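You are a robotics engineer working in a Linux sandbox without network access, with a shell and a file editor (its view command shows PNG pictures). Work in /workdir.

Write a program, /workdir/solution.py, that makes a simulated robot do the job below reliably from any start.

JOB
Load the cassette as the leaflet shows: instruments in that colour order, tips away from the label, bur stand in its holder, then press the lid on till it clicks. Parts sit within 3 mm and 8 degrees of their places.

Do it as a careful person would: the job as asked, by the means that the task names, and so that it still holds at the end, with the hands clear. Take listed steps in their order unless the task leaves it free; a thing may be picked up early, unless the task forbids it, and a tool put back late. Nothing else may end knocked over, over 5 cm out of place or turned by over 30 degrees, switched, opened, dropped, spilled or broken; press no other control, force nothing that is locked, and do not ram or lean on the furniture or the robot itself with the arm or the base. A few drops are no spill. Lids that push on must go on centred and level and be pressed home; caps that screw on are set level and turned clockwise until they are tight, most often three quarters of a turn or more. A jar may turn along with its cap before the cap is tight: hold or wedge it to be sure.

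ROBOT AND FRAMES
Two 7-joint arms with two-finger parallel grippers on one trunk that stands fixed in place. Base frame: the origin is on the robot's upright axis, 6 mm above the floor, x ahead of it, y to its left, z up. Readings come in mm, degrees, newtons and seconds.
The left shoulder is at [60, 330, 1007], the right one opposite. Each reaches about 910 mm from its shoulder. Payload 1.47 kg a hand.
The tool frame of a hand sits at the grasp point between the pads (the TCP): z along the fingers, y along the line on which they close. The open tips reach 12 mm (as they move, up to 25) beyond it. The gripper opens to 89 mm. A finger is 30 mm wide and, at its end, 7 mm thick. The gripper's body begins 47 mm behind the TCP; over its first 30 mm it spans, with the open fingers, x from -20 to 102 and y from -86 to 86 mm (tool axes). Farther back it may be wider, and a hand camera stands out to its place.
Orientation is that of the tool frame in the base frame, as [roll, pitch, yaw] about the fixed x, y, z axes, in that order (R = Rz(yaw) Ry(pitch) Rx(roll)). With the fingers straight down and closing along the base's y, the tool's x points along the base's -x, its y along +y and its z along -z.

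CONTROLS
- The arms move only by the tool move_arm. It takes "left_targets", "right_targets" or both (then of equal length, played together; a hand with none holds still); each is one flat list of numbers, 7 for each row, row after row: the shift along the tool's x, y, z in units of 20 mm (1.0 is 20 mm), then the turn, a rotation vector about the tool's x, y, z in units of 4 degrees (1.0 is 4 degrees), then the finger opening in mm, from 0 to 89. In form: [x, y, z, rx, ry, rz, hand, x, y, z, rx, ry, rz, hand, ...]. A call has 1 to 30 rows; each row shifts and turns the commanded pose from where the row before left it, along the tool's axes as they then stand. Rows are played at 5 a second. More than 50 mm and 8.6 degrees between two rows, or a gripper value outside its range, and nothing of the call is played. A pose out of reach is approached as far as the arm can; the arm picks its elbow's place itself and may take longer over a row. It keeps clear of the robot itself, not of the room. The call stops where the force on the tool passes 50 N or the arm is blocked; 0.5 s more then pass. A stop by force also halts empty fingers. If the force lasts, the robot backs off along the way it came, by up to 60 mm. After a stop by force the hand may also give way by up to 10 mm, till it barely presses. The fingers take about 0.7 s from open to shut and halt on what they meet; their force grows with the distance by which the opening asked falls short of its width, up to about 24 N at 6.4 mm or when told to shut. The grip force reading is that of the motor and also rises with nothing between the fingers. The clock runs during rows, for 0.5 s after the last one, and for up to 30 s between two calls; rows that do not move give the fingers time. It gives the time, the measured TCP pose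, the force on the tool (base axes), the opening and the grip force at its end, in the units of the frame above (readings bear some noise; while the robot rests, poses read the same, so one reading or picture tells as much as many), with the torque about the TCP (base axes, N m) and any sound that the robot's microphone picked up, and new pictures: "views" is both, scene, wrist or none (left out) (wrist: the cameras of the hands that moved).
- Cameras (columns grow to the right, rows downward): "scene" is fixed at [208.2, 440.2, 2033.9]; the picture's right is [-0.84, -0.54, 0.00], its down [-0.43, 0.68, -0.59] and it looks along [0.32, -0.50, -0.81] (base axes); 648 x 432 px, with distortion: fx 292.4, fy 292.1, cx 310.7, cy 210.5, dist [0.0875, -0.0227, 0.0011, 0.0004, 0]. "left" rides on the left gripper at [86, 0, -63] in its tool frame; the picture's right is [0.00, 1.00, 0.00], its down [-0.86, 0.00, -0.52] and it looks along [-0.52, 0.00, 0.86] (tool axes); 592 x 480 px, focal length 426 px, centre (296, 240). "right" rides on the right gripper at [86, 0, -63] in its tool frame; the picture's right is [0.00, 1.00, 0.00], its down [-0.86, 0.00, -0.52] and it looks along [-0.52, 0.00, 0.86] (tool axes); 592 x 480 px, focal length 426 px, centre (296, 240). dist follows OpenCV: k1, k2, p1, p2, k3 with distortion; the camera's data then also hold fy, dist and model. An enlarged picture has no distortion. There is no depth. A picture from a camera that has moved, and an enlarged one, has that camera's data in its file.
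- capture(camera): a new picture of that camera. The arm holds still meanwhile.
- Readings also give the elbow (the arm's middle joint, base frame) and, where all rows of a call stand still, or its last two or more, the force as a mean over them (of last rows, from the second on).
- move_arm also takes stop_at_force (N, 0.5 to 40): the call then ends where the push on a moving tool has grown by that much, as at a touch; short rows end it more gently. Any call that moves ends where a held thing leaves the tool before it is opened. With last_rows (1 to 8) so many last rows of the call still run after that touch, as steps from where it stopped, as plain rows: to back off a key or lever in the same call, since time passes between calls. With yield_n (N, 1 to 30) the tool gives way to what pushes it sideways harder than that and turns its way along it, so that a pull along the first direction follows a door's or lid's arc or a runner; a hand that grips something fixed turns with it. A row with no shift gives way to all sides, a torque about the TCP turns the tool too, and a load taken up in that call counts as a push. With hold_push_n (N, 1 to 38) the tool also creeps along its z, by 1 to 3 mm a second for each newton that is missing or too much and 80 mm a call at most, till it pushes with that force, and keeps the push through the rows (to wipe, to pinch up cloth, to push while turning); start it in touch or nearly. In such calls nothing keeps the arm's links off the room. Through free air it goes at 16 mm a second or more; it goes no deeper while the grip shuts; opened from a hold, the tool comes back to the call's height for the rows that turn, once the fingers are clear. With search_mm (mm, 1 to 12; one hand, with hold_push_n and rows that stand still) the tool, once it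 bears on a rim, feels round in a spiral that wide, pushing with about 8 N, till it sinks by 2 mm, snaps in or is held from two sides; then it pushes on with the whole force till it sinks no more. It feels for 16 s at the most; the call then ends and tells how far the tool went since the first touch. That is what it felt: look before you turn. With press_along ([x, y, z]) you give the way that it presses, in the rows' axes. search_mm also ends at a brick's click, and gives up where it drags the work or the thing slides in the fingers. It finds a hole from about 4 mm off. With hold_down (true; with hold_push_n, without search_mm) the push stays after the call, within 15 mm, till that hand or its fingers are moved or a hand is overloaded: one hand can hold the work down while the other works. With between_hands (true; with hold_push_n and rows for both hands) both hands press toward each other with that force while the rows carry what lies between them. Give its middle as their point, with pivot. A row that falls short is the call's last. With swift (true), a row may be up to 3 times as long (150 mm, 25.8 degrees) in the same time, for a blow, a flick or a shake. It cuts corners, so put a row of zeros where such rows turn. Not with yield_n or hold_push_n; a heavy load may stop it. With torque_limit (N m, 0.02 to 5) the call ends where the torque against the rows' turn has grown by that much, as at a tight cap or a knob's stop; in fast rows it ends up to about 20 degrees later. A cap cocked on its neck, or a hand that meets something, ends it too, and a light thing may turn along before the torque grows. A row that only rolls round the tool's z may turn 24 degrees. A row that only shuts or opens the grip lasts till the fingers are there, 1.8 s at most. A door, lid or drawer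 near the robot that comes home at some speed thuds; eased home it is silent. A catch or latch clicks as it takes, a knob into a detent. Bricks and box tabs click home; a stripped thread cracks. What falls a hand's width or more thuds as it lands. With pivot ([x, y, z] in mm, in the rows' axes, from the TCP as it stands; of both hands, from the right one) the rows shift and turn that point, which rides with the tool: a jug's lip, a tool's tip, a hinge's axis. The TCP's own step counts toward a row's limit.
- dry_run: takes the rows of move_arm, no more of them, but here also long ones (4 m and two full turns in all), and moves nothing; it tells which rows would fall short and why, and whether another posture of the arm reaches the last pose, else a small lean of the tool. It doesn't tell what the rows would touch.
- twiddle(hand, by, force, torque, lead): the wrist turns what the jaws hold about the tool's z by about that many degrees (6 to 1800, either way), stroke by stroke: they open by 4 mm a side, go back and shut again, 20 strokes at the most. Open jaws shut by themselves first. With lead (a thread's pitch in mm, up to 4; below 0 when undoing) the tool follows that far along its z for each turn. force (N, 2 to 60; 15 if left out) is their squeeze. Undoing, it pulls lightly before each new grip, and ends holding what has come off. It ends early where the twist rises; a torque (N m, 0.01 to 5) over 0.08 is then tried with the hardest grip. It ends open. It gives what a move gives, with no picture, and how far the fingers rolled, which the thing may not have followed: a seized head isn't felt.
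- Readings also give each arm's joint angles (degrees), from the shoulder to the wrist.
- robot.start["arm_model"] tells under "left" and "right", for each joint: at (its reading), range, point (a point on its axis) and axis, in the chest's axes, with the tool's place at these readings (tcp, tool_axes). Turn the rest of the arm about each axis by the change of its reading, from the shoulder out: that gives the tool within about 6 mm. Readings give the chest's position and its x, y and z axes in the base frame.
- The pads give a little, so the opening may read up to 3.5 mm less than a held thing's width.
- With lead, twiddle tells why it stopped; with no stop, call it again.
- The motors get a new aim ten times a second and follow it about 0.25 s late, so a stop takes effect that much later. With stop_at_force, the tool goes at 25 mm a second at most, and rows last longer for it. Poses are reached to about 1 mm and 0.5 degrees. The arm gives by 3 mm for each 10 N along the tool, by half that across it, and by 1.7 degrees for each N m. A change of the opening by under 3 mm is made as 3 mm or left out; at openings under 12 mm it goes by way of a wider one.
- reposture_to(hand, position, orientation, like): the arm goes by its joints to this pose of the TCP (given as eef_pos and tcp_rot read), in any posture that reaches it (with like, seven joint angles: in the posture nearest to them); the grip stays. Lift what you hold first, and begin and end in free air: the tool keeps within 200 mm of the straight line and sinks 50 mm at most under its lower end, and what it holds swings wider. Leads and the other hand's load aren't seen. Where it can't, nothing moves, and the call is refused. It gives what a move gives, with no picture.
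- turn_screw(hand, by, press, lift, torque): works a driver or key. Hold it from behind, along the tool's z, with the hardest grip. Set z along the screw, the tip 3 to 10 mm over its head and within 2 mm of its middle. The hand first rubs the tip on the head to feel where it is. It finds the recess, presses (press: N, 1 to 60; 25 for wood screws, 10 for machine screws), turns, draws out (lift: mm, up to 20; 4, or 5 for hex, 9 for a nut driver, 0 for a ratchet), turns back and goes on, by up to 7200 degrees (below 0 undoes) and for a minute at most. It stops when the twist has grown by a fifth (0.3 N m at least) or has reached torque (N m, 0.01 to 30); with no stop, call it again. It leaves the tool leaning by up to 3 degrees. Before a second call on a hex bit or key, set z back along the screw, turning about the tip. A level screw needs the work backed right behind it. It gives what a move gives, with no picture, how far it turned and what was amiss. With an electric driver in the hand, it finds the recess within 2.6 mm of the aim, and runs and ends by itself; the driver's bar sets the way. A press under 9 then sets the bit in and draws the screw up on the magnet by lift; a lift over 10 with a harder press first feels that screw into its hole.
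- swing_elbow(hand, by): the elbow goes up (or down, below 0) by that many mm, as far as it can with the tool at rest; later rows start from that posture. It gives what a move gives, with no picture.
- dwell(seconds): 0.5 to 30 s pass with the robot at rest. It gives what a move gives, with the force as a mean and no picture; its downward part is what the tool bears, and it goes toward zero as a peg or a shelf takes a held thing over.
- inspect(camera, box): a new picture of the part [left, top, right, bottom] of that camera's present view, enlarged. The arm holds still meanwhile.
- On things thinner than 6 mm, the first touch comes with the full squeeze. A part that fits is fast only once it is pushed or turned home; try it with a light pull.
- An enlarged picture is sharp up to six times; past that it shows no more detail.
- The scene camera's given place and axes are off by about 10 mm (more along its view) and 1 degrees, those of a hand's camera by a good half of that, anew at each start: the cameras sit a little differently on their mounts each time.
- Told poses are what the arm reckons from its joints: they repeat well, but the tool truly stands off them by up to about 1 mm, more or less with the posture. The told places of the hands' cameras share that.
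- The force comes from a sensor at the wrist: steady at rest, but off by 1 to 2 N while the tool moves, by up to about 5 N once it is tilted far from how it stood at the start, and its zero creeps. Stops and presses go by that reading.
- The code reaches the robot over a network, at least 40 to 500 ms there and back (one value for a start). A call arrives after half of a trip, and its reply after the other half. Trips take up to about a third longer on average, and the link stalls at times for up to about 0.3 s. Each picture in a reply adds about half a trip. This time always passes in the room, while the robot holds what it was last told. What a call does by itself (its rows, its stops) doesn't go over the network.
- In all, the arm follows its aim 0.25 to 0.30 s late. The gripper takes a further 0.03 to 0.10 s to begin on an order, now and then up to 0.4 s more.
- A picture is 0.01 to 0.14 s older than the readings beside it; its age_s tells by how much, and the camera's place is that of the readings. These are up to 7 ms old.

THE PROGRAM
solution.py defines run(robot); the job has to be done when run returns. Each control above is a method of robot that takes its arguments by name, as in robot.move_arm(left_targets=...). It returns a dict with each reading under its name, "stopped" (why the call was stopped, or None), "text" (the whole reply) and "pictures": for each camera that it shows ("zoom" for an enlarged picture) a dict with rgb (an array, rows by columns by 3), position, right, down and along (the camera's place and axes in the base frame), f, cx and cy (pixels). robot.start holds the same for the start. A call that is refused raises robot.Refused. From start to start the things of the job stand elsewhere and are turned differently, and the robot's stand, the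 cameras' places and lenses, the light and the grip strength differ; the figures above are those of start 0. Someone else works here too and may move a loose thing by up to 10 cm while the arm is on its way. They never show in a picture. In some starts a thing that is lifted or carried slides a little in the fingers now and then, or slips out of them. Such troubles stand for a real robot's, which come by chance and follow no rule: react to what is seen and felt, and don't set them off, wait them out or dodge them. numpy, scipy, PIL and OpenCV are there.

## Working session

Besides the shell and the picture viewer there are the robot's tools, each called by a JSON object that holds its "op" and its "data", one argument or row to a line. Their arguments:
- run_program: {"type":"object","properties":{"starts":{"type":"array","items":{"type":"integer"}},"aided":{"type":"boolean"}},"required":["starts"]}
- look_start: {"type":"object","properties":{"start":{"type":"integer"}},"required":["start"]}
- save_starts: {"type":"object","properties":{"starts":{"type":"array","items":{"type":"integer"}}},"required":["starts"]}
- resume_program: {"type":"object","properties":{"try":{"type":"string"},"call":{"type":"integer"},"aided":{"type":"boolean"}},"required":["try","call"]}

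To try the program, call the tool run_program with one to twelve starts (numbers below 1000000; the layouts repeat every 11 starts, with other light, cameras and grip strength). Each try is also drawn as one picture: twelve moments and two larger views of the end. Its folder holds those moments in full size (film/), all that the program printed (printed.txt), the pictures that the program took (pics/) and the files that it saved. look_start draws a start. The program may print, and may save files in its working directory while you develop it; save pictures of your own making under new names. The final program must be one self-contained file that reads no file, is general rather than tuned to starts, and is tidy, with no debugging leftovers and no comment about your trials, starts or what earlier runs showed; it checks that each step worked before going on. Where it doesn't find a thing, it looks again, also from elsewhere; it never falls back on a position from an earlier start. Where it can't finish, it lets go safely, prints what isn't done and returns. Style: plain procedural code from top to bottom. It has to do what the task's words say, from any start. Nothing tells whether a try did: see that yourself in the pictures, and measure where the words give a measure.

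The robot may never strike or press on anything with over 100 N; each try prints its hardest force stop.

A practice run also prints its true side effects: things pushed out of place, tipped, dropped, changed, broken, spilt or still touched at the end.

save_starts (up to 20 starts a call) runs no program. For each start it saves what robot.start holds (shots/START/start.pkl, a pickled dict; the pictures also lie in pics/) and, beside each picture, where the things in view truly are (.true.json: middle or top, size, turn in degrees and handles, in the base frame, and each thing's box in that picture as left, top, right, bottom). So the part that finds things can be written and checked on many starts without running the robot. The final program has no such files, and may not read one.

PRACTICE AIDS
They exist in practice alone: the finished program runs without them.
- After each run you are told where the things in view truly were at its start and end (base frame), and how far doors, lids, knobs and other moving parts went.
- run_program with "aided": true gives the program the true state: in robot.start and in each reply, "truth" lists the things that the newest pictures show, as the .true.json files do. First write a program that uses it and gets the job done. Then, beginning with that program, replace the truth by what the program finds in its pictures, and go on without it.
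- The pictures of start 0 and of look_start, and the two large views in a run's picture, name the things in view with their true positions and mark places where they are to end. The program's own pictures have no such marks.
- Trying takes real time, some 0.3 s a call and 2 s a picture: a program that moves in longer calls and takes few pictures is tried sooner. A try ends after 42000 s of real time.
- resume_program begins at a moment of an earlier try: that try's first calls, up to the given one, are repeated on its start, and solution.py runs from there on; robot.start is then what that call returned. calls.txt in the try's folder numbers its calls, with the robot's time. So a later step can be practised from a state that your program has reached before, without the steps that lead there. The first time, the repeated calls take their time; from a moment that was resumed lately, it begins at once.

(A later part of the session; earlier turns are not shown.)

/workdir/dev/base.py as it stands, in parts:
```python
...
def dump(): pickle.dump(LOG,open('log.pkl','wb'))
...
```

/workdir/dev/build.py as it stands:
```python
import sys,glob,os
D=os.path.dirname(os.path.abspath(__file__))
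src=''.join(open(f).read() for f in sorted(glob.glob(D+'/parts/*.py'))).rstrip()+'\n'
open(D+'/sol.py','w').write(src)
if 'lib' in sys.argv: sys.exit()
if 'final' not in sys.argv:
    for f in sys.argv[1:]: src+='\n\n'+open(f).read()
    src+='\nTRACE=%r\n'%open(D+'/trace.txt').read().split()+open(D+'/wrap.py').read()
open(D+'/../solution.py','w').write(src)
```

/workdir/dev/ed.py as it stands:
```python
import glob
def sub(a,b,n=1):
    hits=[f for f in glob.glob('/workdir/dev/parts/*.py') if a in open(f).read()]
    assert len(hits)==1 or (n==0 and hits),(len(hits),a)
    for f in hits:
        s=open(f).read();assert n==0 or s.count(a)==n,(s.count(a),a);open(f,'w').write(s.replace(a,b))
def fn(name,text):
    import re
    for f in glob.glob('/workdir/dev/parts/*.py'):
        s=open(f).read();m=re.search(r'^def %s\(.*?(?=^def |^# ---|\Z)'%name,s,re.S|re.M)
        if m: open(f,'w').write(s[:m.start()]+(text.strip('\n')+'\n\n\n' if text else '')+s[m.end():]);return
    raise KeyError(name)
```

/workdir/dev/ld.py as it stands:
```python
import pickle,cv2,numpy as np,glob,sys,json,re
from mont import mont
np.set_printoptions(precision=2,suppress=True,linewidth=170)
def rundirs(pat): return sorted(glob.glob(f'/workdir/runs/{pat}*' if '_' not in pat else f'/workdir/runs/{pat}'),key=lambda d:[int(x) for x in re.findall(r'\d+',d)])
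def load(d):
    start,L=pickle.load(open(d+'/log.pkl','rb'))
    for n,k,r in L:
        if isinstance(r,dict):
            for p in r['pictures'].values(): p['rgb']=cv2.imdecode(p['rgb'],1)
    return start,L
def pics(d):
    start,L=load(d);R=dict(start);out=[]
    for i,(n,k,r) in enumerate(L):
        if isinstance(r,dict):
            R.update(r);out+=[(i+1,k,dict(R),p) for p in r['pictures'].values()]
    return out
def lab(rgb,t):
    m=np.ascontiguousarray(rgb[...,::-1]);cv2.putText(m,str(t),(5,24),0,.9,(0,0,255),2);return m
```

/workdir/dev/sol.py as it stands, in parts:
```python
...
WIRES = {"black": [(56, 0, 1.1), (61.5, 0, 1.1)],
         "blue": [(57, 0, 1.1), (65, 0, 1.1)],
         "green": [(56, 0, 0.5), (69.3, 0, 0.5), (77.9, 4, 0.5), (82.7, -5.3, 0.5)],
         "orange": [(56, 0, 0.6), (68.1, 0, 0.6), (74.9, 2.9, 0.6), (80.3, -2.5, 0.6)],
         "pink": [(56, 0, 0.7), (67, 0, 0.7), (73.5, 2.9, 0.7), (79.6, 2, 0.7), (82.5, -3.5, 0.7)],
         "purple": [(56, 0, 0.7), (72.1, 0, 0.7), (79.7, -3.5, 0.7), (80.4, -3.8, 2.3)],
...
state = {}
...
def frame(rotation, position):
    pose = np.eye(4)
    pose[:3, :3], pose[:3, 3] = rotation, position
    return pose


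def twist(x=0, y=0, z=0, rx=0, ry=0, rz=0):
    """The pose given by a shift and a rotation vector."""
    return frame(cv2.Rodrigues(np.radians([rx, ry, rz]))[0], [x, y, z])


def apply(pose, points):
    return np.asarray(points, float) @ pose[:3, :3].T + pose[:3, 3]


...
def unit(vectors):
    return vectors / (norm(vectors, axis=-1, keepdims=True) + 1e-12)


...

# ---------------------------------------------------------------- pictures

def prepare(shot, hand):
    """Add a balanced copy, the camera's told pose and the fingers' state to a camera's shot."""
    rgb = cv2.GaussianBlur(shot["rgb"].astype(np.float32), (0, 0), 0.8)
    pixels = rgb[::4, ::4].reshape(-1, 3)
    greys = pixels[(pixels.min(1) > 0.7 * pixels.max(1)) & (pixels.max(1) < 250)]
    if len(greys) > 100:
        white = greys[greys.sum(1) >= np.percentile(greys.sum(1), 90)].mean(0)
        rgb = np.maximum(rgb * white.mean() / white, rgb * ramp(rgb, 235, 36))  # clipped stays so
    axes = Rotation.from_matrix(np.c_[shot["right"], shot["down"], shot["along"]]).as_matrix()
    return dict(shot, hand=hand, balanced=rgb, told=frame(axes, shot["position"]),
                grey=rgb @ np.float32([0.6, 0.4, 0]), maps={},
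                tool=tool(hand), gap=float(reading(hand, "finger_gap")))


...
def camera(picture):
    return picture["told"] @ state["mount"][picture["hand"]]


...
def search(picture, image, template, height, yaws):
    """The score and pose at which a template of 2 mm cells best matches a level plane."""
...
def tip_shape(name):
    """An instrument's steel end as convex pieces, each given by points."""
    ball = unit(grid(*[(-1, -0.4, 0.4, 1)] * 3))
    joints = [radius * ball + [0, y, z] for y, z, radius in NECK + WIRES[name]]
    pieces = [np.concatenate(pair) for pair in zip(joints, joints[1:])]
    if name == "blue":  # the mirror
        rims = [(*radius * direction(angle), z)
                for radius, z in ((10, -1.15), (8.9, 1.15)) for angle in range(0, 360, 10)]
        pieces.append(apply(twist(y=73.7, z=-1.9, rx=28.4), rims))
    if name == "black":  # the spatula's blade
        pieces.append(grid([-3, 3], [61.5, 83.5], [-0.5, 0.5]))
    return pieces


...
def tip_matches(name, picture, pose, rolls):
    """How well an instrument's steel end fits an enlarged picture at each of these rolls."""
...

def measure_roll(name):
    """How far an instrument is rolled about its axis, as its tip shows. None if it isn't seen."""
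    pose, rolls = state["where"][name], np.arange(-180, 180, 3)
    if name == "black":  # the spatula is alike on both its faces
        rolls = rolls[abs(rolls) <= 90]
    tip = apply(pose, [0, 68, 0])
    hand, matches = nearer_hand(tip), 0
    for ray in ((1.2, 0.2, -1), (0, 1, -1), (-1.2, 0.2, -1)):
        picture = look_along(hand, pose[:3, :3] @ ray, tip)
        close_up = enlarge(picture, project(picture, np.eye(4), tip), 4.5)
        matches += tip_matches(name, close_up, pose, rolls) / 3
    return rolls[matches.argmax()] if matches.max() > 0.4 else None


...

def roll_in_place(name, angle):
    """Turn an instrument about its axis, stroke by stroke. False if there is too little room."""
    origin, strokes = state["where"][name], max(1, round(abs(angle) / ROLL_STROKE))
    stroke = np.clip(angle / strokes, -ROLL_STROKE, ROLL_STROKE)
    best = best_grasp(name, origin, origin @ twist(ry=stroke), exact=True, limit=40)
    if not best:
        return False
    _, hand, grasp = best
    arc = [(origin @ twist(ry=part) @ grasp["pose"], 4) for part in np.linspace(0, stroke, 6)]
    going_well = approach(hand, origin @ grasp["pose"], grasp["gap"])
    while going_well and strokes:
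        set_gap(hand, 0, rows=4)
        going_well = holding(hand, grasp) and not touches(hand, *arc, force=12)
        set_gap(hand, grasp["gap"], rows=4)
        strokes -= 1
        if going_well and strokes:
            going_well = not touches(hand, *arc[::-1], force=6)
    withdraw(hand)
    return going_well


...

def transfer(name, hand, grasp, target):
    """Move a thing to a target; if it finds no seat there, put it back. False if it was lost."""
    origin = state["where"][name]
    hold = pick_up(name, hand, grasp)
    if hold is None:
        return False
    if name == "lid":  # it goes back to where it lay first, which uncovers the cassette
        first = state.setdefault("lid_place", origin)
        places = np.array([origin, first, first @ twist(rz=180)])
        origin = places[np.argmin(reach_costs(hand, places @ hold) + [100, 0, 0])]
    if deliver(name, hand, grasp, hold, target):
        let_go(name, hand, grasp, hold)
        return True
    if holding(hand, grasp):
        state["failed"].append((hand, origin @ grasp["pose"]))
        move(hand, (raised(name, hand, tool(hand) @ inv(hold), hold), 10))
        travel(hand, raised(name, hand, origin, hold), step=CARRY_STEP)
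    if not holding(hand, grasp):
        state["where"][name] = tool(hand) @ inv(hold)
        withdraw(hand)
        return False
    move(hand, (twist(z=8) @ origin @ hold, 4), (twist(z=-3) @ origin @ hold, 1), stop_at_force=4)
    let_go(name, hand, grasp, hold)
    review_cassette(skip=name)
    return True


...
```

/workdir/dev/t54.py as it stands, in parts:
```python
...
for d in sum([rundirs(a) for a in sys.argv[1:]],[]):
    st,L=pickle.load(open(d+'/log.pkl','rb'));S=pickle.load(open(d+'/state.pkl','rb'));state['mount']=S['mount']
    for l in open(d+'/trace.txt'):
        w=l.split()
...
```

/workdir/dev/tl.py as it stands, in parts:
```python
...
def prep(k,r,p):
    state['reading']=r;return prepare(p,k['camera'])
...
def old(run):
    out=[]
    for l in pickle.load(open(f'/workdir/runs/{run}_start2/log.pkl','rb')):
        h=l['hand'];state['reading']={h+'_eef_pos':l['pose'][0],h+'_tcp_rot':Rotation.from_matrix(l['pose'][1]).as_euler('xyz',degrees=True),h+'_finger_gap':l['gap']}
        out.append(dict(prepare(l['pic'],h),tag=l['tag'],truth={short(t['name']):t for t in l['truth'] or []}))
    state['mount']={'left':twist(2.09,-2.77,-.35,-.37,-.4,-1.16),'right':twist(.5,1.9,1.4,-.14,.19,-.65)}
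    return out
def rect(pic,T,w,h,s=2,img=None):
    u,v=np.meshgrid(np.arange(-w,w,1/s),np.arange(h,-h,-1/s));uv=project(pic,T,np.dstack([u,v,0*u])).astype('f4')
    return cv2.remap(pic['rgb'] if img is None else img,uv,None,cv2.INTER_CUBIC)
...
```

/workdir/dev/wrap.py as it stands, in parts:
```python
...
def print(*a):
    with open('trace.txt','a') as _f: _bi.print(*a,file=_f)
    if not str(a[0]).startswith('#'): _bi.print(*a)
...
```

View /tmp/a.png

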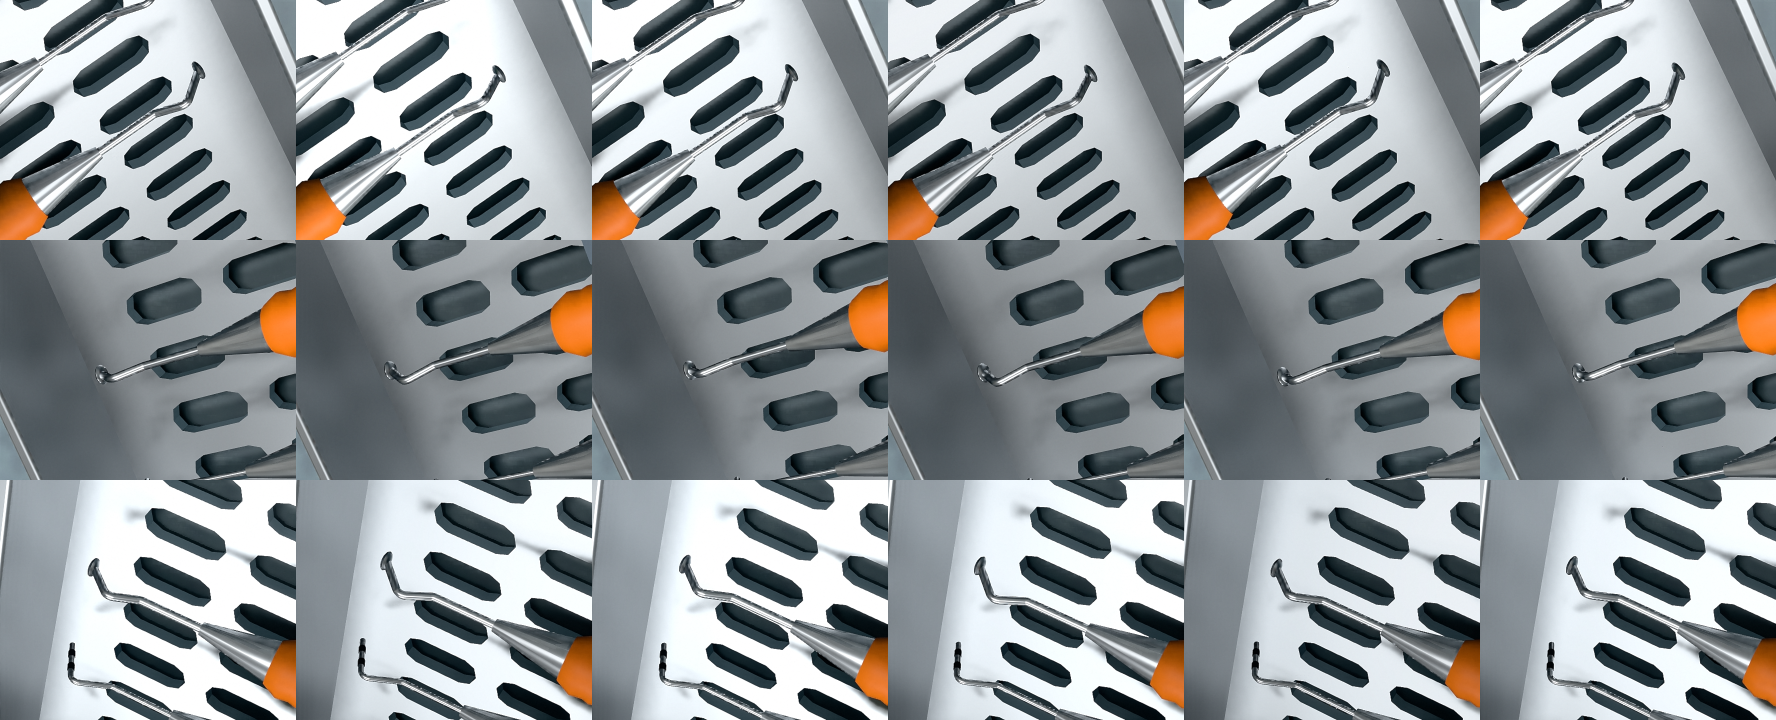

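```bash
cd /workdir/dev; cat > t56.py <<'E'
from tl import *
out=[]
for d in sum([rundirs(a) for a in sys.argv[1:]],[]):
    st,L=pickle.load(open(d+'/log.pkl','rb'));S=pickle.load(open(d+'/state.pkl','rb'));fresh=False
    for l in open(d+'/trace.txt'):
        w=l.split()
        if w[1:2]==['transfer']: fresh=True
        if w[1:2]==['roll_in_place'] and w[4]=='True': fresh=False
        if w[1:2]==['examine']:
            v=np.array(re.search('<(.*)>',l).group(1).split(),float);P=frame(Rotation.from_euler('yxz',v[3:],degrees=True).as_matrix(),v[:3])
        if w[1:2]==['measure_roll'] and w[2] not in('blue','black'):
            roll=float(w[4].strip('(,'));c=int(w[0][1:]);pp=[]
            if not(fresh and abs(roll)<10 or w[2]=='orange'): continue
            for i in [i for i in range(c) if L[i][0]=='inspect'][-3:]:
                _,k,r=L[i];p=dict(r['pictures']['zoom']);p['rgb']=cv2.imdecode(p['rgb'],1);p=prep(k,L[i-2][2],p);del p['balanced'],p['rgb'];p['grey']=p['grey'].astype('f2');pp.append(p)
            out.append(dict(name=w[2],pose=P,pics=pp,mount=S['mount'],roll=roll,zero=fresh and abs(roll)<10))
pickle.dump(out,open('/tmp/zero.pkl','wb'));print(len(out))
ims=[]
for e in [e for e in out if e['name']=='orange' and abs(e['roll'])>40][::2][:6]:
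    state['mount']=e['mount'];row=[]
    for p in e['pics']:
        P=e['pose'];v=unit(apply(inv(P@twist(y=72)),camera(p)[:3,3]));x=unit(np.cross([0,1,0],v));F=P@frame(np.c_[x,np.cross(v,x),v],[0,74,0])
        m=cv2.cvtColor(rect(p,F,8,10,16,p['grey'].astype('f4')).clip(0,255).astype('u1'),8);cv2.putText(m,'%d %d'%tuple(np.degrees(np.arcsin(v[:2])))+' r%d'%e['roll'],(3,14),0,.5,(0,0,255),2);row.append(m)
    ims.append(np.vstack(row))
cv2.imwrite('/tmp/a.png',np.hstack(ims))
E
python3 t56.py 038 039 040 041
```

```text
108
```

View /tmp/a.png

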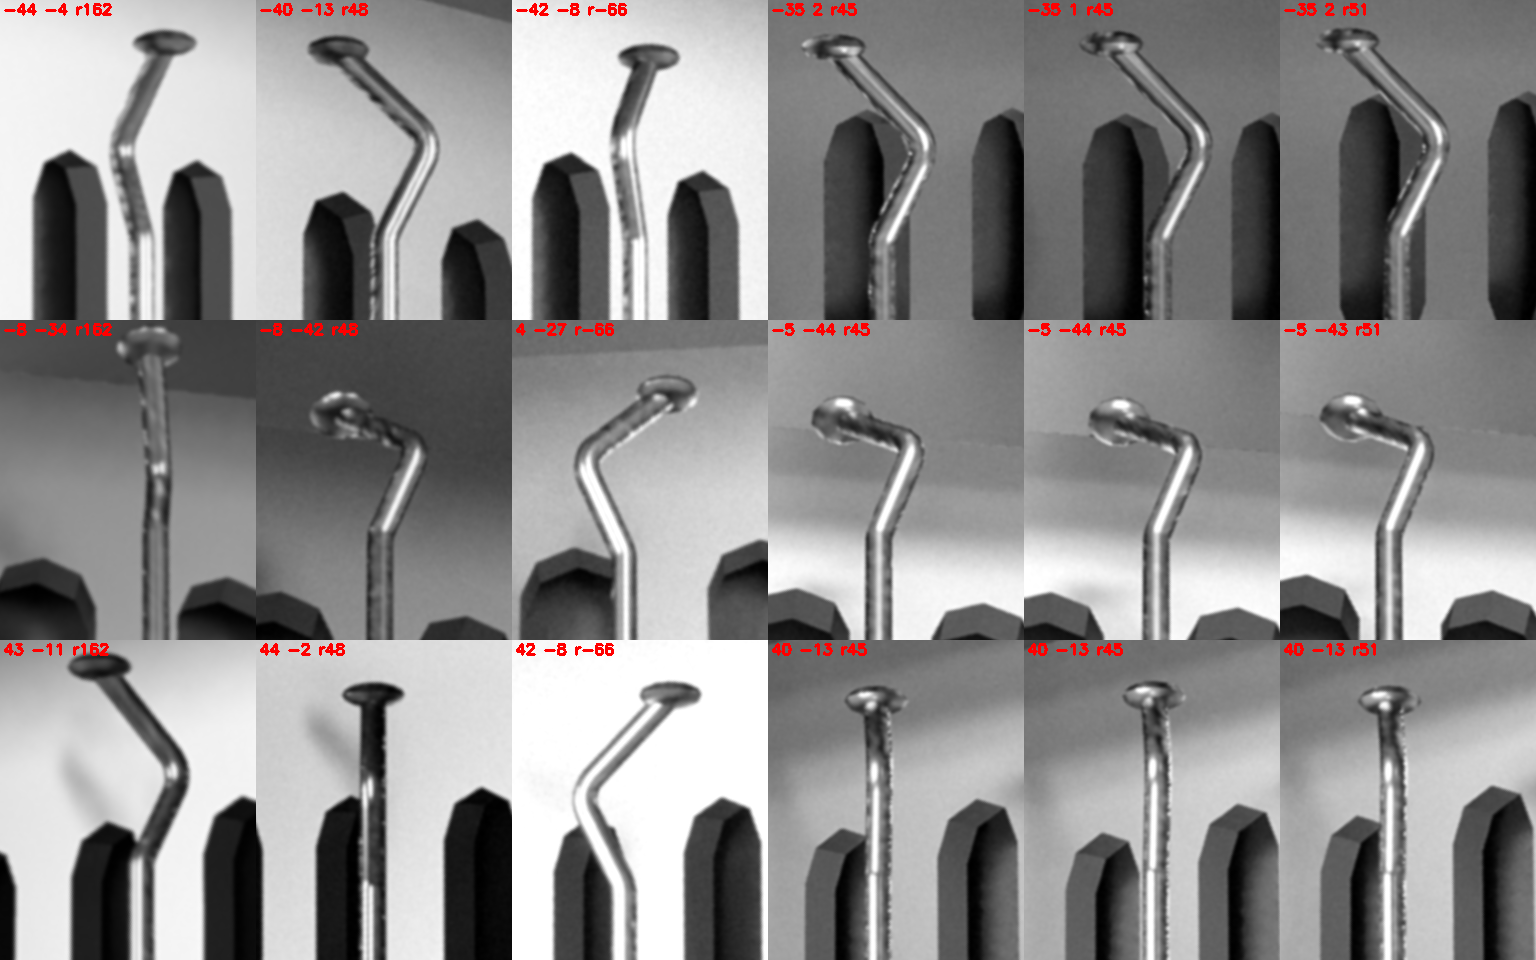

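```bash
cd /workdir/dev; cat > /tmp/e.py <<'E'
import sys;sys.path.insert(0,'/workdir/dev')
from ed import *
sub('''    if name == "black":  # the spatula's blade''','''    if name == "orange":  # the spoon
        pieces.append(ball * [1.9, 0.7, 1.9] + [0, 81, -3])
    if name == "black":  # the spatula's blade''')
E
python3 /tmp/e.py; cat > t57.py <<'E'
from tl import *
cv2.setNumThreads(1)
D=pickle.load(open('/tmp/zero.pkl','rb'));R=np.arange(-30,31,3)
def ev(n,tag):
    S=[]
    for e in D:
        if e['name']==n and e['zero']:
            state['mount']=e['mount'];S.append(np.mean([tip_matches(n,dict(p,grey=p['grey'].astype('f4')),e['pose'],R) for p in e['pics']],0))
    S=np.array(S);o=f'{n} {tag} n{len(S)} sc {S.max(1).mean():.3f} argmax {R[S.argmax(1)].tolist()}'
    for f in(.97,.93):
        w=np.maximum(S-f*S.max(1,keepdims=True),0);r=w@R/w.sum(1);o+=f' | {f}: sd {np.sqrt((r**2).mean()):.1f} max {abs(r).max():.1f}'
    print(o,flush=True)
if sys.argv[1]=='a':
    ev('orange','spoon')
    for r in (.5,.65,.8):
        WIRES['orange']=[(56,0,r),(69,0,r),(75,3,r),(81,-3,r)];ev('orange',r)
    ev('purple','now');WIRES['purple']=[(56,0,.85),(72,0,.85),(80,-3.8,.85),(80.3,-3.9,2.4)];ev('purple',.85)
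else:
    for n in('green','yellow','pink','red'):
        ev(n,'now');WIRES[n]=[(y,z,r+.15) for y,z,r in WIRES[n]];ev(n,'+.15')
E
(python3 t57.py a > /tmp/o1 & sleep 3; python3 t57.py b > /tmp/o2; wait); cat /tmp/o1 /tmp/o2
```

```text
orange spoon n14 sc 0.704 argmax [0, 3, 0, 0, 0, 0, 0, -3, -3, 6, 0, -3, -3, -3] | 0.97: sd 2.2 max 5.4 | 0.93: sd 1.7 max 4.4
orange 0.5 n14 sc 0.695 argmax [0, 3, 0, 3, 0, 3, 0, -3, -3, 3, -3, -3, -3, -3] | 0.97: sd 2.2 max 4.8 | 0.93: sd 1.7 max 3.2
orange 0.65 n14 sc 0.711 argmax [0, 0, 0, 0, 0, 0, 0, -3, -3, 0, 0, -3, -3, 0] | 0.97: sd 1.3 max 2.5 | 0.93: sd 1.1 max 2.6
orange 0.8 n14 sc 0.698 argmax [-3, -3, 0, 3, 0, 0, 3, -3, 0, 3, -3, -3, -6, 0] | 0.97: sd 1.3 max 3.3 | 0.93: sd 1.2 max 2.8
purple now n13 sc 0.722 argmax [3, 0, 0, 0, 3, 0, -3, 0, -3, -3, -6, 0, -6] | 0.97: sd 2.9 max 5.9 | 0.93: sd 2.8 max 6.3
purple 0.85 n13 sc 0.706 argmax [0, 0, -3, -3, 6, 0, -3, 0, -3, -3, 0, 3, -6] | 0.97: sd 3.0 max 5.5 | 0.93: sd 2.8 max 5.4
green now n13 sc 0.694 argmax [-3, -3, 0, 0, 0, 3, 0, 0, 3, 0, 0, 0, 0] | 0.97: sd 2.1 max 3.8 | 0.93: sd 2.3 max 4.6
green +.15 n13 sc 0.689 argmax [0, -3, 0, 0, 0, 0, 0, 0, 3, 0, 0, -3, 0] | 0.97: sd 2.0 max 4.7 | 0.93: sd 2.3 max 4.8
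yellow now n14 sc 0.714 argmax [0, 3, 0, 0, 0, 0, 0, 0, -3, 0, 0, 0, 0, -3] | 0.97: sd 1.2 max 2.2 | 0.93: sd 1.2 max 2.6
yellow +.15 n14 sc 0.679 argmax [0, 0, 0, 0, 3, 0, 0, 0, 0, 0, 0, 0, 0, 0] | 0.97: sd 0.9 max 2.8 | 0.93: sd 1.3 max 3.1
pink now n13 sc 0.708 argmax [3, 6, 3, 3, 3, 3, 3, 0, 3, 0, -3, 3, 6] | 0.97: sd 2.4 max 3.7 | 0.93: sd 1.9 max 3.1
pink +.15 n13 sc 0.719 argmax [3, 3, 3, 3, 6, 0, 3, 0, 0, 0, -3, 0, 0] | 0.97: sd 2.0 max 3.9 | 0.93: sd 1.7 max 3.1
red now n13 sc 0.689 argmax [0, 0, 0, 0, 3, 0, 9, 0, -3, 0, -3, -3, -3] | 0.97: sd 3.0 max 10.0 | 0.93: sd 3.1 max 10.6
red +.15 n13 sc 0.665 argmax [0, 0, 0, -3, 3, 0, 6, 0, 0, -3, -6, 3, 0] | 0.97: sd 2.6 max 8.0 | 0.93: sd 2.6 max 8.9
```

```bash
cd /workdir/dev; ls; ls parts; diff -r parts parts_v2; cmp /workdir/solution.py solution_v2.py; wc /workdir/solution.py
```

```text
base.py
bl.py
bs.py
build.py
cal0.py
ch1.py
chaos.py
col0.py
ed.py
ev.py
exp.py
exp1.py
f.sh
fe.py
geo0.py
geo1.py
hook1.py
kin.py
ld.py
lg.py
lint.py
mkblack.py
mkblk.py
mktips.py
mont.py
parts
parts_v1
parts_v2
reach.py
res.py
res2.py
res3.py
rl.py
rp.py
sol.py
solution_v1.py
solution_v2.py
st.py
t1.py
t10.py
t11.py
t12.py
t13.py
t14.py
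t15.py
t16.py
t17.py
t18.py
t19.py
t2.py
t20.py
t21.py
t22.py
t23.py
t24.py
t25.py
t26.py
t27.py
t28.py
t29.py
t3.py
t30.py
t31.py
t32.py
t33.py
t34.py
t35.py
t36.py
t37.py
t38.py
t39.py
t4.py
t40.py
t41.py
t42.py
t43.py
t44.py
t45.py
t46.py
t47.py
t48.py
t49.py
t5.py
t50.py
t51.py
t52.py
t53.py
t54.py
t55.py
t56.py
t57.py
t6.py
t7.py
t8.py
t9.py
tl.py
tp.py
tq.py
tr.sh
trace.txt
vb.py
vf.py
vis0.py
vp.py
wrap.py
x_known.py
x_roll.py
x_roll2.py
x_tips.py
00_head.py
10_motion.py
20_pictures.py
30_plates.py
40_parts.py
45_leaflet.py
50_looking.py
60_plan.py
70_handle.py
80_job.py
diff -r parts/40_parts.py parts_v2/40_parts.py
190,191d189
<     if name == "orange":  # the spoon
<         pieces.append(ball * [1.9, 0.7, 1.9] + [0, 81, -3])
 1755 10117 79989 /workdir/solution.py
```

```bash
cd /workdir; sed -n 1,520p solution.py
```

```text
"""Load the instrument cassette as its leaflet shows, then press the lid on.

Lengths are in mm, angles in degrees and poses are 4 x 4 matrices in the base frame.
"""
import itertools

import cv2
import numpy as np
from numpy.linalg import inv, norm
from scipy import ndimage
from scipy.optimize import least_squares
from scipy.spatial.transform import Rotation

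SIDE = {"left": 1, "right": -1}
SHOULDER = {hand: np.array([60.0, 330.0 * side, 1007.0]) for hand, side in SIDE.items()}
CAMERA_AT = np.array([86.0, 0.0, -63.0])
CAMERA_ALONG = np.array([-0.5166, 0.0, 0.8563])
OPEN = 89.0
WRIST_LIMIT = 150
UP = np.array([0.0, 0.0, 1.0])

# A finger as blocks: distance from its tip, thickness, half width.
FINGER = [(0, 7, 15), (8, 13.2, 15), (41, 23, 17), (52, 42, 20)]

# Colours as hue, its tolerance, and the least and greatest saturation.
COLOURS = {"blue": (219, 16, 0.52, 2), "yellow": (50, 13, 0.4, 2), "green": (135, 28, 0.35, 2),
           "orange": (25, 12, 0.45, 2), "red": (0, 12, 0.6, 2), "purple": (270, 26, 0.35, 2),
           "pink": (334, 20, 0.2, 0.62), "stand": (48, 17, 0.14, 2)}
INSTRUMENTS = ["black", "blue", "green", "orange", "pink", "purple", "red", "yellow"]

# An instrument's y runs along its axis toward the tip. The handle's outline is y and radius.
HANDLE = np.array([(-84, 3.9), (-80.7, 5.9), (-33, 5.9), (-24, 5.4), (-1, 5.4), (8, 5.9),
                   (38.5, 5.9), (41, 4.0)])
# The steel neck and the wires beyond it as y, z and radius. Their bends belong pointing down.
NECK = [(42, 0, 3.8), (54.5, 0, 1.4)]
WIRES = {"black": [(56, 0, 1.1), (61.5, 0, 1.1)],
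         "blue": [(57, 0, 1.1), (65, 0, 1.1)],
         "green": [(56, 0, 0.5), (69.3, 0, 0.5), (77.9, 4, 0.5), (82.7, -5.3, 0.5)],
         "orange": [(56, 0, 0.6), (68.1, 0, 0.6), (74.9, 2.9, 0.6), (80.3, -2.5, 0.6)],
         "pink": [(56, 0, 0.7), (67, 0, 0.7), (73.5, 2.9, 0.7), (79.6, 2, 0.7), (82.5, -3.5, 0.7)],
         "purple": [(56, 0, 0.7), (72.1, 0, 0.7), (79.7, -3.5, 0.7), (80.4, -3.8, 2.3)],
         "red": [(56, 0, 0.7), (69.4, 0, 0.7), (75.6, 3.1, 0.7), (81.9, -4.5, 1.4)],
         "yellow": [(56, 0, 0.5), (68.3, 0, 0.5), (75.6, 3.2, 0.5), (80.7, 1.9, 0.5),
                    (82.4, -1.8, 0.5), (79.7, -5.8, 0.5)]}
ROLL_STROKE = 45  # a rolled handle comes to rest after each such turn
STAND_SIZE = (24, 50, 16)
BURS = np.array([(x, y, 25) for x in (-6, 6) for y in (-19, -9.5, 0, 9.5, 19)])  # their tips

# The cassette's frame lies on its floor, x toward the holder and y away from the label.
# The lid's frame lies on its top plate.
FLOOR_HEIGHT = 5.0
HOLE_PITCH = 12.5
HOLE_ROWS = (-68, -45, 0, 45, 68)
WALL = ((0, 0), (134, 94), 29)  # middle, half sizes, top
HOLDER = ((104, 0), (14.5, 27.5), 7)
SLOTS = -108 + 25 * np.arange(8)
SEAT_HEIGHT = {"instrument": 13.8, "stand": 2.0, "lid": 32.0}
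BOARD_SEAT_HEIGHT = 19.5  # of an instrument's axis above the table
CARRY_HEIGHT = 46  # of a load's lowest point above the table
CARRY_STEP = 16  # mm a row

state = {}


# ---------------------------------------------------------------- geometry

def frame(rotation, position):
    pose = np.eye(4)
    pose[:3, :3], pose[:3, 3] = rotation, position
    return pose


def twist(x=0, y=0, z=0, rx=0, ry=0, rz=0):
    """The pose given by a shift and a rotation vector."""
    return frame(cv2.Rodrigues(np.radians([rx, ry, rz]))[0], [x, y, z])


def apply(pose, points):
    return np.asarray(points, float) @ pose[:3, :3].T + pose[:3, 3]


def turn_of(pose):
    return Rotation.from_matrix(pose[:3, :3]).as_rotvec(degrees=True)


def bearing(vector):
    return np.degrees(np.arctan2(vector[1], vector[0]))


def direction(angle):
    return np.array([np.cos(np.radians(angle)), np.sin(np.radians(angle))])


def wrap(angle):
    return (angle + 180) % 360 - 180


def unit(vectors):
    return vectors / (norm(vectors, axis=-1, keepdims=True) + 1e-12)


def grid(*axes):
    return np.array(list(itertools.product(*axes)), float)


# ---------------------------------------------------------------- moving the arms

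def tool_pose(position, heading, lean=0, side_lean=0):
    """Fingers down with the camera toward heading; lean swings their tips that way too."""
    return twist(*position, rz=heading) @ twist(rx=side_lean, ry=-lean) @ twist(rx=180)


def tool_angles(pose):
    """The heading, lean and side lean of a tool pose."""
    leaning = unit(pose[:2, 2]) * np.degrees(np.arccos(np.clip(-pose[2, 2], -1, 1)))
    heading = bearing((twist(rx=-leaning[1], ry=leaning[0]) @ pose)[:, 0])
    return heading, leaning @ direction(heading), leaning @ direction(heading + 90)


def fingertip(gap):
    """How far the fingertips reach beyond the TCP."""
    return np.interp(gap, [0, 12, 24, 30, 50, 60, 89], [24.2, 25, 25, 24.7, 22.6, 20.9, 12.1])


def wrist_offset(hand, poses):
    return poses[..., :3, 3] - 247 * poses[..., :3, 2] - SHOULDER[hand]


def slack(hand, poses):
    """How much farther the arm could stretch than these tool poses ask."""
    offset = wrist_offset(hand, poses)
    along = (offset * poses[..., :3, 2]).sum(-1)
    across = np.sqrt(np.maximum((offset ** 2).sum(-1) - along ** 2, 0))
    return 648.8 - np.hypot(along, across - 76)


def wrist_angle(hand, poses):
    """About how far the last joint stands from its middle at these tool poses."""
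    forearm = unit(wrist_offset(hand, poses)) - 0.45 * UP
    return np.degrees(np.arctan2((forearm * poses[..., :3, 1]).sum(-1),
                                 (forearm * poses[..., :3, 0]).sum(-1)))


def within_reach(hand, pose, spare=6):
    """The pose, drawn toward the shoulder as far as the arm needs."""
    inward = unit(SHOULDER[hand][:2] - pose[:2, 3])
    for _ in range(4):
        pose = twist(*(inward * max(0, spare - slack(hand, pose)))) @ pose
    return pose


def call(control, **arguments):
    reply = getattr(state["robot"], control)(**arguments)
    state["reading"].update(reply)
    state["clicked"] |= any(word in str(reply.get("heard")) for word in ("click", "snap"))
    return reply


def reading(hand, name):
    return np.array(state["reading"][f"{hand}_{name}"], float)


def tool(hand):
    rotation = Rotation.from_euler("xyz", reading(hand, "tcp_rot"), degrees=True)
    return frame(rotation.as_matrix(), reading(hand, "eef_pos"))


def is_at(hand, pose):
    error = inv(pose) @ tool(hand)
    return norm(error[:3, 3]) < 3.5 and norm(turn_of(error)) < 2


def waypoints(hand, start, goal, step):
    """A direct path on which a load stays level and turns the way round that the wrist allows."""
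    ends = []
    for pose in (start, goal):
        heading, *leans = tool_angles(pose)
        expected = bearing(wrist_offset(hand, pose)) + wrist_angle(hand, pose)
        ends.append(np.r_[pose[:3, 3], expected + wrap(heading - expected), leans])
    change = ends[1] - ends[0]
    count = int(max(norm(change[:3]) / step, norm(change[3:]) / min(6.0, step))) + 1
    between = np.linspace(*ends, count + 1)[1:-1]
    return [within_reach(hand, tool_pose(v[:3], *v[3:]), 1) for v in between] + [goal]


def move(hand, *legs, gap=None, **options):
    """Follow legs given as (pose, mm a row). Returns the last reply."""
    if gap is not None:
        state["gap"][hand] = float(gap)
    path = [state["aim"][hand]]
    for pose, step in legs:
        path += waypoints(hand, path[-1], pose, step)
    steps = [inv(a) @ b for a, b in zip(path, path[1:])]
    rows = np.array([[*s[:3, 3] / 20, *turn_of(s) / 4, state["gap"][hand]] for s in steps])
    for first in range(0, len(rows), 30):
        targets = {f"{hand}_targets": rows[first:first + 30].ravel().tolist()}
        reply = call("move_arm", **targets, **options)
        if reply["stopped"]:
            break
    # Rows are relative and their sum drifts, so the aim is drawn toward the measured pose.
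    error = inv(tool(hand)) @ path[-1]
    trust = 0.4 if is_at(hand, path[-1]) and not reply["stopped"] else 0
    state["aim"][hand] = tool(hand) @ twist(*trust * np.r_[error[:3, 3], turn_of(error)])
    return reply


def touches(hand, *legs, force=4):
    """Follow legs gently. Tells whether the tool met something on the way."""
    return bool(move(hand, *legs, stop_at_force=force)["stopped"])


def set_gap(hand, gap, rows=3):
    return move(hand, *[(state["aim"][hand], 1)] * rows, gap=gap)


def parking_pose(hand):
    return tool_pose([560, 580 * SIDE[hand], 980], 30 * SIDE[hand])


def unfold(hand):
    """Go to the parking pose by the joints, into the posture with the elbow up."""
    pose = parking_pose(hand)
    angles = Rotation.from_matrix(pose[:3, :3]).as_euler("xyz", degrees=True)
    try:
        call("reposture_to", hand=hand, position=pose[:3, 3].tolist(),
             orientation=angles.tolist(), like=[-30, 30, 0, 80, 0, 70, 0])
    except state["robot"].Refused:
        move(hand, (pose, 40))
    state["aim"][hand] = pose if is_at(hand, pose) else tool(hand)


def park(hand):
    if not is_at(hand, parking_pose(hand)):
        here = state["aim"][hand]
        above = within_reach(hand, twist(z=max(0, 950 - here[2, 3])) @ here)
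        move(hand, (above, 40), (parking_pose(hand), 40))
    if not is_at(hand, parking_pose(hand)):
        unfold(hand)
    if norm(tool(hand)[:3, 3] - parking_pose(hand)[:3, 3]) > 60:
        raise RuntimeError(f"the {hand} arm cannot be moved out of the way")


def travel(hand, pose, gap=None, step=40):
    """Move through free air, with the other arm out of the way. Tells whether it arrived."""
    park("left" if hand == "right" else "right")
    for _ in range(2):
        reply = move(hand, (pose, step), (pose, step), gap=gap)
        if reply["stopped"] or is_at(hand, pose):
            break
    return is_at(hand, pose)


# ---------------------------------------------------------------- pictures

def prepare(shot, hand):
    """Add a balanced copy, the camera's told pose and the fingers' state to a camera's shot."""
    rgb = cv2.GaussianBlur(shot["rgb"].astype(np.float32), (0, 0), 0.8)
    pixels = rgb[::4, ::4].reshape(-1, 3)
    greys = pixels[(pixels.min(1) > 0.7 * pixels.max(1)) & (pixels.max(1) < 250)]
    if len(greys) > 100:
        white = greys[greys.sum(1) >= np.percentile(greys.sum(1), 90)].mean(0)
        rgb = np.maximum(rgb * white.mean() / white, rgb * ramp(rgb, 235, 36))  # clipped stays so
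    axes = Rotation.from_matrix(np.c_[shot["right"], shot["down"], shot["along"]]).as_matrix()
    return dict(shot, hand=hand, balanced=rgb, told=frame(axes, shot["position"]),
                grey=rgb @ np.float32([0.6, 0.4, 0]), maps={},
                tool=tool(hand), gap=float(reading(hand, "finger_gap")))


def look(hand):
    return prepare(call("capture", camera=hand)["pictures"][hand], hand)


def enlarge(picture, pixel, factor):
    """A new, enlarged picture of the surroundings of a pixel in the picture just taken."""
    size = np.array(picture["grey"].shape[::-1])
    corner = np.clip(pixel - size / factor / 2, 0, size - size / factor)
    box = np.r_[corner, corner + size / factor].round().astype(int).tolist()
    reply = call("inspect", camera=picture["hand"], box=box)
    return prepare(reply["pictures"]["zoom"], picture["hand"])


def camera(picture):
    return picture["told"] @ state["mount"][picture["hand"]]


def project(picture, pose, points):
    """The pixels at which points given in the frame pose are seen."""
    seen = apply(inv(camera(picture)) @ pose, points)
    centre = [picture["cx"] - 0.5, picture["cy"] - 0.5]
    return seen[..., :2] / np.maximum(seen[..., 2:], 1) * picture["f"] + centre


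def sample(image, pixels, outside=np.nan):
    return ndimage.map_coordinates(image, [pixels[..., 1], pixels[..., 0]], order=1, cval=outside)


def rise(image, pixels, step):
    """How much an image rises at these pixels, from a step back to a step on."""
    return np.nan_to_num(sample(image, pixels + step) - sample(image, pixels - step))


def cover(picture, mask, pose, corners):
    """Clear the part of the mask that a convex body hides."""
    pixels = np.clip(project(picture, pose, corners), -5000, 5000).round().astype(np.int32)
    cv2.fillConvexPoly(mask, cv2.convexHull(pixels), 0)


def unhidden(picture):
    """1 where the fingers leave the view free, else 0."""
    mask = np.ones(picture["grey"].shape, np.float32)
    inner, tip = picture["gap"] / 2, fingertip(picture["gap"])
    for (back, thick, half), side in itertools.product(FINGER, (-1, 1)):
        ys = [side * (inner - 1), side * (inner + thick + 4)]
        block = grid([-half - 2, half + 2], ys, [tip - back + 2, -40])
        cover(picture, mask, picture["tool"], block)
    return mask


def ramp(values, middle, width):
    return np.clip((values - middle) / width + 0.5, 0, 1)


def black_map(picture):
    """How well each pixel matches black: dark, and with no tint but the camera's own cast."""
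    red, green, blue = cv2.split(picture["balanced"])
    value = np.maximum(red, green)
    around = cv2.morphologyEx(value, cv2.MORPH_CLOSE, np.ones((101, 101), np.uint8))
    cast = np.median((green - red)[value <= max(30, np.percentile(value, 1))])
    tint = np.maximum(abs(green - red - cast), 0.35 * abs(blue - green)) / (value + 14)
    return (ramp(np.log((around + 10) / (value + 10)), 0.9, 1.0) * ramp(value, 80, -50)
            * ramp(tint, 0.15, -0.1))


def colour_map(picture, name):
    """How well each pixel matches a part's colour, from 0 to 1."""
    if name not in picture["maps"]:
        picture["maps"][name] = black_map(picture) if name == "black" else hue_map(picture, name)
    return picture["maps"][name]


def hue_map(picture, name):
    """How well each pixel matches a coloured part, with highlights filled in."""
    hue, saturation, value = cv2.split(cv2.cvtColor(picture["balanced"], cv2.COLOR_RGB2HSV))
    chroma = saturation * value
    saturation = chroma / (value + 8)
    middle, tolerance, least, most = COLOURS[name]
    match = (ramp(abs(wrap(hue - middle)), tolerance, -8) * ramp(chroma, 16, 12)
             * ramp(saturation, least, 0.14) * ramp(saturation, most, -0.14))
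    if name == "stand":
        return cv2.morphologyEx(match, cv2.MORPH_CLOSE, np.ones((9, 9), np.uint8))
    # Light that a handle throws on its surroundings has its hue, but far less of it.
    strongest = cv2.dilate(match * chroma, np.ones((25, 25), np.uint8))
    match *= ramp(chroma / (strongest + 1) + ramp(value, 200, 80) * 0.2, 0.35, 0.3)
    return cv2.morphologyEx(match, cv2.MORPH_CLOSE, np.ones((5, 5), np.uint8))


def search(picture, image, template, height, yaws):
    """The score and pose at which a template of 2 mm cells best matches a level plane."""
    eye = camera(picture)
    distance = (eye[2, 3] - height) / max(-eye[2, 2], 0.5)
    cells = int(0.45 * distance)
    plane = twist(*(eye[:2, 3] + eye[:2, 2] * distance - 2 * cells), height)
    ys, xs = np.indices((2 * cells, 2 * cells)) * 2.0
    pixels = project(picture, plane, np.dstack([xs, ys, 0 * xs])).astype(np.float32)
    flat = cv2.remap(image * unhidden(picture), pixels, None, cv2.INTER_LINEAR)
    middle = len(template) // 2
    best = (-np.inf, plane)
    for yaw in yaws:
        turning = cv2.getRotationMatrix2D((middle, middle), -float(yaw), 1)
        kernel = cv2.warpAffine(template, turning, template.shape)
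        scores = cv2.filter2D(flat, -1, kernel, borderType=cv2.BORDER_CONSTANT)
        _, score, _, (x, y) = cv2.minMaxLoc(scores)
        if score > best[0]:
            best = (score, plane @ twist(2 * x, 2 * y, rz=yaw))
    return best


def adjust(pose, prior, spread, misfit):
    """The pose with the least misfit in pixels, held to prior within spread on each axis."""
    def residuals(change):
        return np.r_[misfit(prior @ twist(*change)), 0.5 * change / spread]

    offset = inv(prior) @ pose
    start = np.r_[offset[:3, 3], turn_of(offset)]
    weights = np.ones(len(residuals(start)))
    for _ in range(8):
        errors = residuals(start)
        slopes = np.array([residuals(start + step) - errors for step in 0.01 * np.eye(6)]).T / 0.01
        scale = max(0.5, 2 * np.median(abs(errors)))
        weights[:-6] = 1 / np.sqrt(np.hypot(1, errors[:-6] / scale))
        start = start - np.linalg.lstsq(slopes * weights[:, None], errors * weights, rcond=None)[0]
    return prior @ twist(*start)


# ---------------------------------------------------------------- seeing the cassette and its lid

def has_hole(name, places):
    column, middle_row = np.round(places[:, 0] / HOLE_PITCH), abs(places[:, 1]) < 1
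    blank = column > 6 if name == "cassette" else abs(column) < 4
    return (abs(column) <= 9) & ~(middle_row & blank)


def hole_places(columns=9):
    return grid(HOLE_PITCH * np.arange(-columns, columns + 1), HOLE_ROWS, [0])


def holes_of(name):
    return hole_places()[has_hole(name, hole_places())]


def strongest_rise(profiles, offsets):
    """Where each profile rises most steeply, and by how much a sample."""
    slopes = np.nan_to_num(np.gradient(profiles, axis=1), nan=-1)
    top, at = slopes.max(1), offsets[slopes.argmax(1)]
    weights = np.maximum(slopes - 0.6 * top[:, None], 0) * (abs(offsets - at[:, None]) < 1) + 1e-12
    return (weights * offsets).sum(1) / weights.sum(1), top


def measure_holes(picture, pose, places, reach):
    """Which of these places of a plate show a hole, and the pixels of the holes' middles."""
    offsets = np.linspace(-reach, reach, int(reach * 10) + 1)
    middles, found = places.copy(), np.ones(len(places), bool)
    halves = np.c_[np.full(len(places), 3.3), np.where(places[:, 1] == 0, 17.3, 8.3)]
    for axis, breadth, tolerance in ((0, 4, 1.3), (1, 0.8, 1.7)):
        along, across = np.eye(3)[axis], np.eye(3)[1 - axis]
        strip = offsets[:, None, None] * along + np.linspace(-breadth, breadth, 5)[:, None] * across
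        edges = []
        for side in (-1, 1):
            rims = middles + side * halves[:, axis, None] * along
            pixels = project(picture, pose, rims[:, None, None] + strip)
            at, slope = strongest_rise(side * sample(picture["grey"], pixels).mean(2), offsets)
            found &= slope > 0.5
            edges.append(at)
        found &= abs(edges[1] - edges[0]) < tolerance
        middles[:, axis] += (edges[0] + edges[1]) / 2
    return found, project(picture, pose, middles)


def fit_plate(name, picture, prior, spread):
    """Refine a plate's pose by its holes. Returns it, the holes that agree and their pixels."""
    places, pose = holes_of(name), prior
    for reach in (3.5, 3, 2.5, 2):
        found, pixels = measure_holes(picture, pose, places, reach)
        pose = adjust(pose, prior, spread,
                      lambda trial: (project(picture, trial, places) - pixels)[found].ravel())
    found &= norm(project(picture, pose, places) - pixels, axis=1) < 2
    return pose, places[found], pixels[found]


def end_wall_shows(picture, pose):
    """Whether the bright top edge of a cassette's end wall is seen where this pose puts it."""
    xs, ys = WALL[1][0] + np.linspace(-3.5, 4.5, 17), np.linspace(-88, 88, 40)
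    strip = sample(picture["grey"], project(picture, pose, grid(xs, ys, [WALL[2]]))).reshape(17, 40)
    ridge = strip[4:-4] - np.maximum(strip[:-8], strip[8:])
    return (np.nan_to_num(ridge) > 10).sum(1).max() >= 15


def identify_plate(picture, pose):
    """The hole pattern repeats. Lists what it may belong to, as (doubt, name, pose), best first."""
    places = hole_places(16)
    places = places[sample(unhidden(picture), project(picture, pose, places), 0) > 0.5]
    seen = measure_holes(picture, pose, places, 2)[0]
    known = state["where"].get("cassette")
    options = []
    for name, turn in (("lid", 0), ("cassette", 0), ("cassette", 180)):
        for column in range(-6, 7):
            shift = twist(column * HOLE_PITCH, rz=turn)
            expected, shifted = has_hole(name, apply(inv(shift), places)), pose @ shift
            doubt = (seen & ~expected).sum() + 0.2 * (expected & ~seen).sum()
            if name == "cassette":
                walls = sum(end_wall_shows(picture, shifted @ twist(rz=end)) for end in (0, 180))
                turned_round = known is not None and known[:, 0] @ shifted[:, 0] < 0
                doubt += 1.5 - 3 * walls + 3 * turned_round
            options.append((doubt, name, shifted))
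    return sorted(options, key=lambda option: option[0])


def detect_plate(name, picture, heights, yaws=range(0, 180, 3)):
    """Search a picture for the cassette or the lid. Returns what fit_plate does, or None."""
    template = np.zeros((604, 604), np.float32)
    for x, y, _ in holes_of(name):
        half = 14.2 if y == 0 else 5.2
        ends = [(int(302 + 2 * x), int(302 + 2 * (y + side * half))) for side in (-1, 1)]
        cv2.line(template, *ends, -1.0, 13)
    template = cv2.resize(template, (151, 151), interpolation=cv2.INTER_AREA)
    template -= cv2.GaussianBlur(template, (0, 0), 3)
    detail = picture["grey"] - cv2.GaussianBlur(picture["grey"], (0, 0), 7)
    detail /= np.sqrt(cv2.GaussianBlur(detail ** 2, (0, 0), 9)) + 5
    spread = np.array([30, 30, 30, 2, 2, 10] if name == "cassette" else [30, 30, 30, 10, 10, 10])
    for _ in range(2):
        pose = max((search(picture, detail, template, z, yaws) for z in heights),
                   key=lambda match: match[0])[1]
        pose = fit_plate(name, picture, pose, spread)[0]
        first, second = identify_plate(picture, pose)[:2]
        if first[1] == name and second[0] - first[0] >= 1.5:
            seen = fit_plate(name, picture, first[2], spread)
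            if len(seen[1]) >= 28:
                return seen
        cover(picture, detail, pose, grid([-135, 135], [-95, 95], [0]))
    return None


# ---------------------------------------------------------------- seeing instruments and bur stand

def centre_of(name):
    """The middle of the part of a thing that is looked at, in its own frame."""
    return np.array([0, -21 if name in INSTRUMENTS else 0, 8 if name == "stand" else 0], float)


def corners_of(name):
    """Points whose hull is an instrument's handle or the bur stand's block."""
    ring = np.array([direction(angle) for angle in np.arange(5, 360, 10)])
    if name != "stand":
        return np.array([(r * a, y, r * b) for y, r in HANDLE[[0, 1, -2, -1]] for a, b in ring])
    inner = np.sign(ring) * (np.array(STAND_SIZE[:2]) / 2 - 3)
    layers = ((0, 3), (STAND_SIZE[2] - 1, 3), (STAND_SIZE[2], 2))
    return np.array([(x, y, z) for z, r in layers for x, y in inner + r * ring])


def detect_part(name, picture, height):
```

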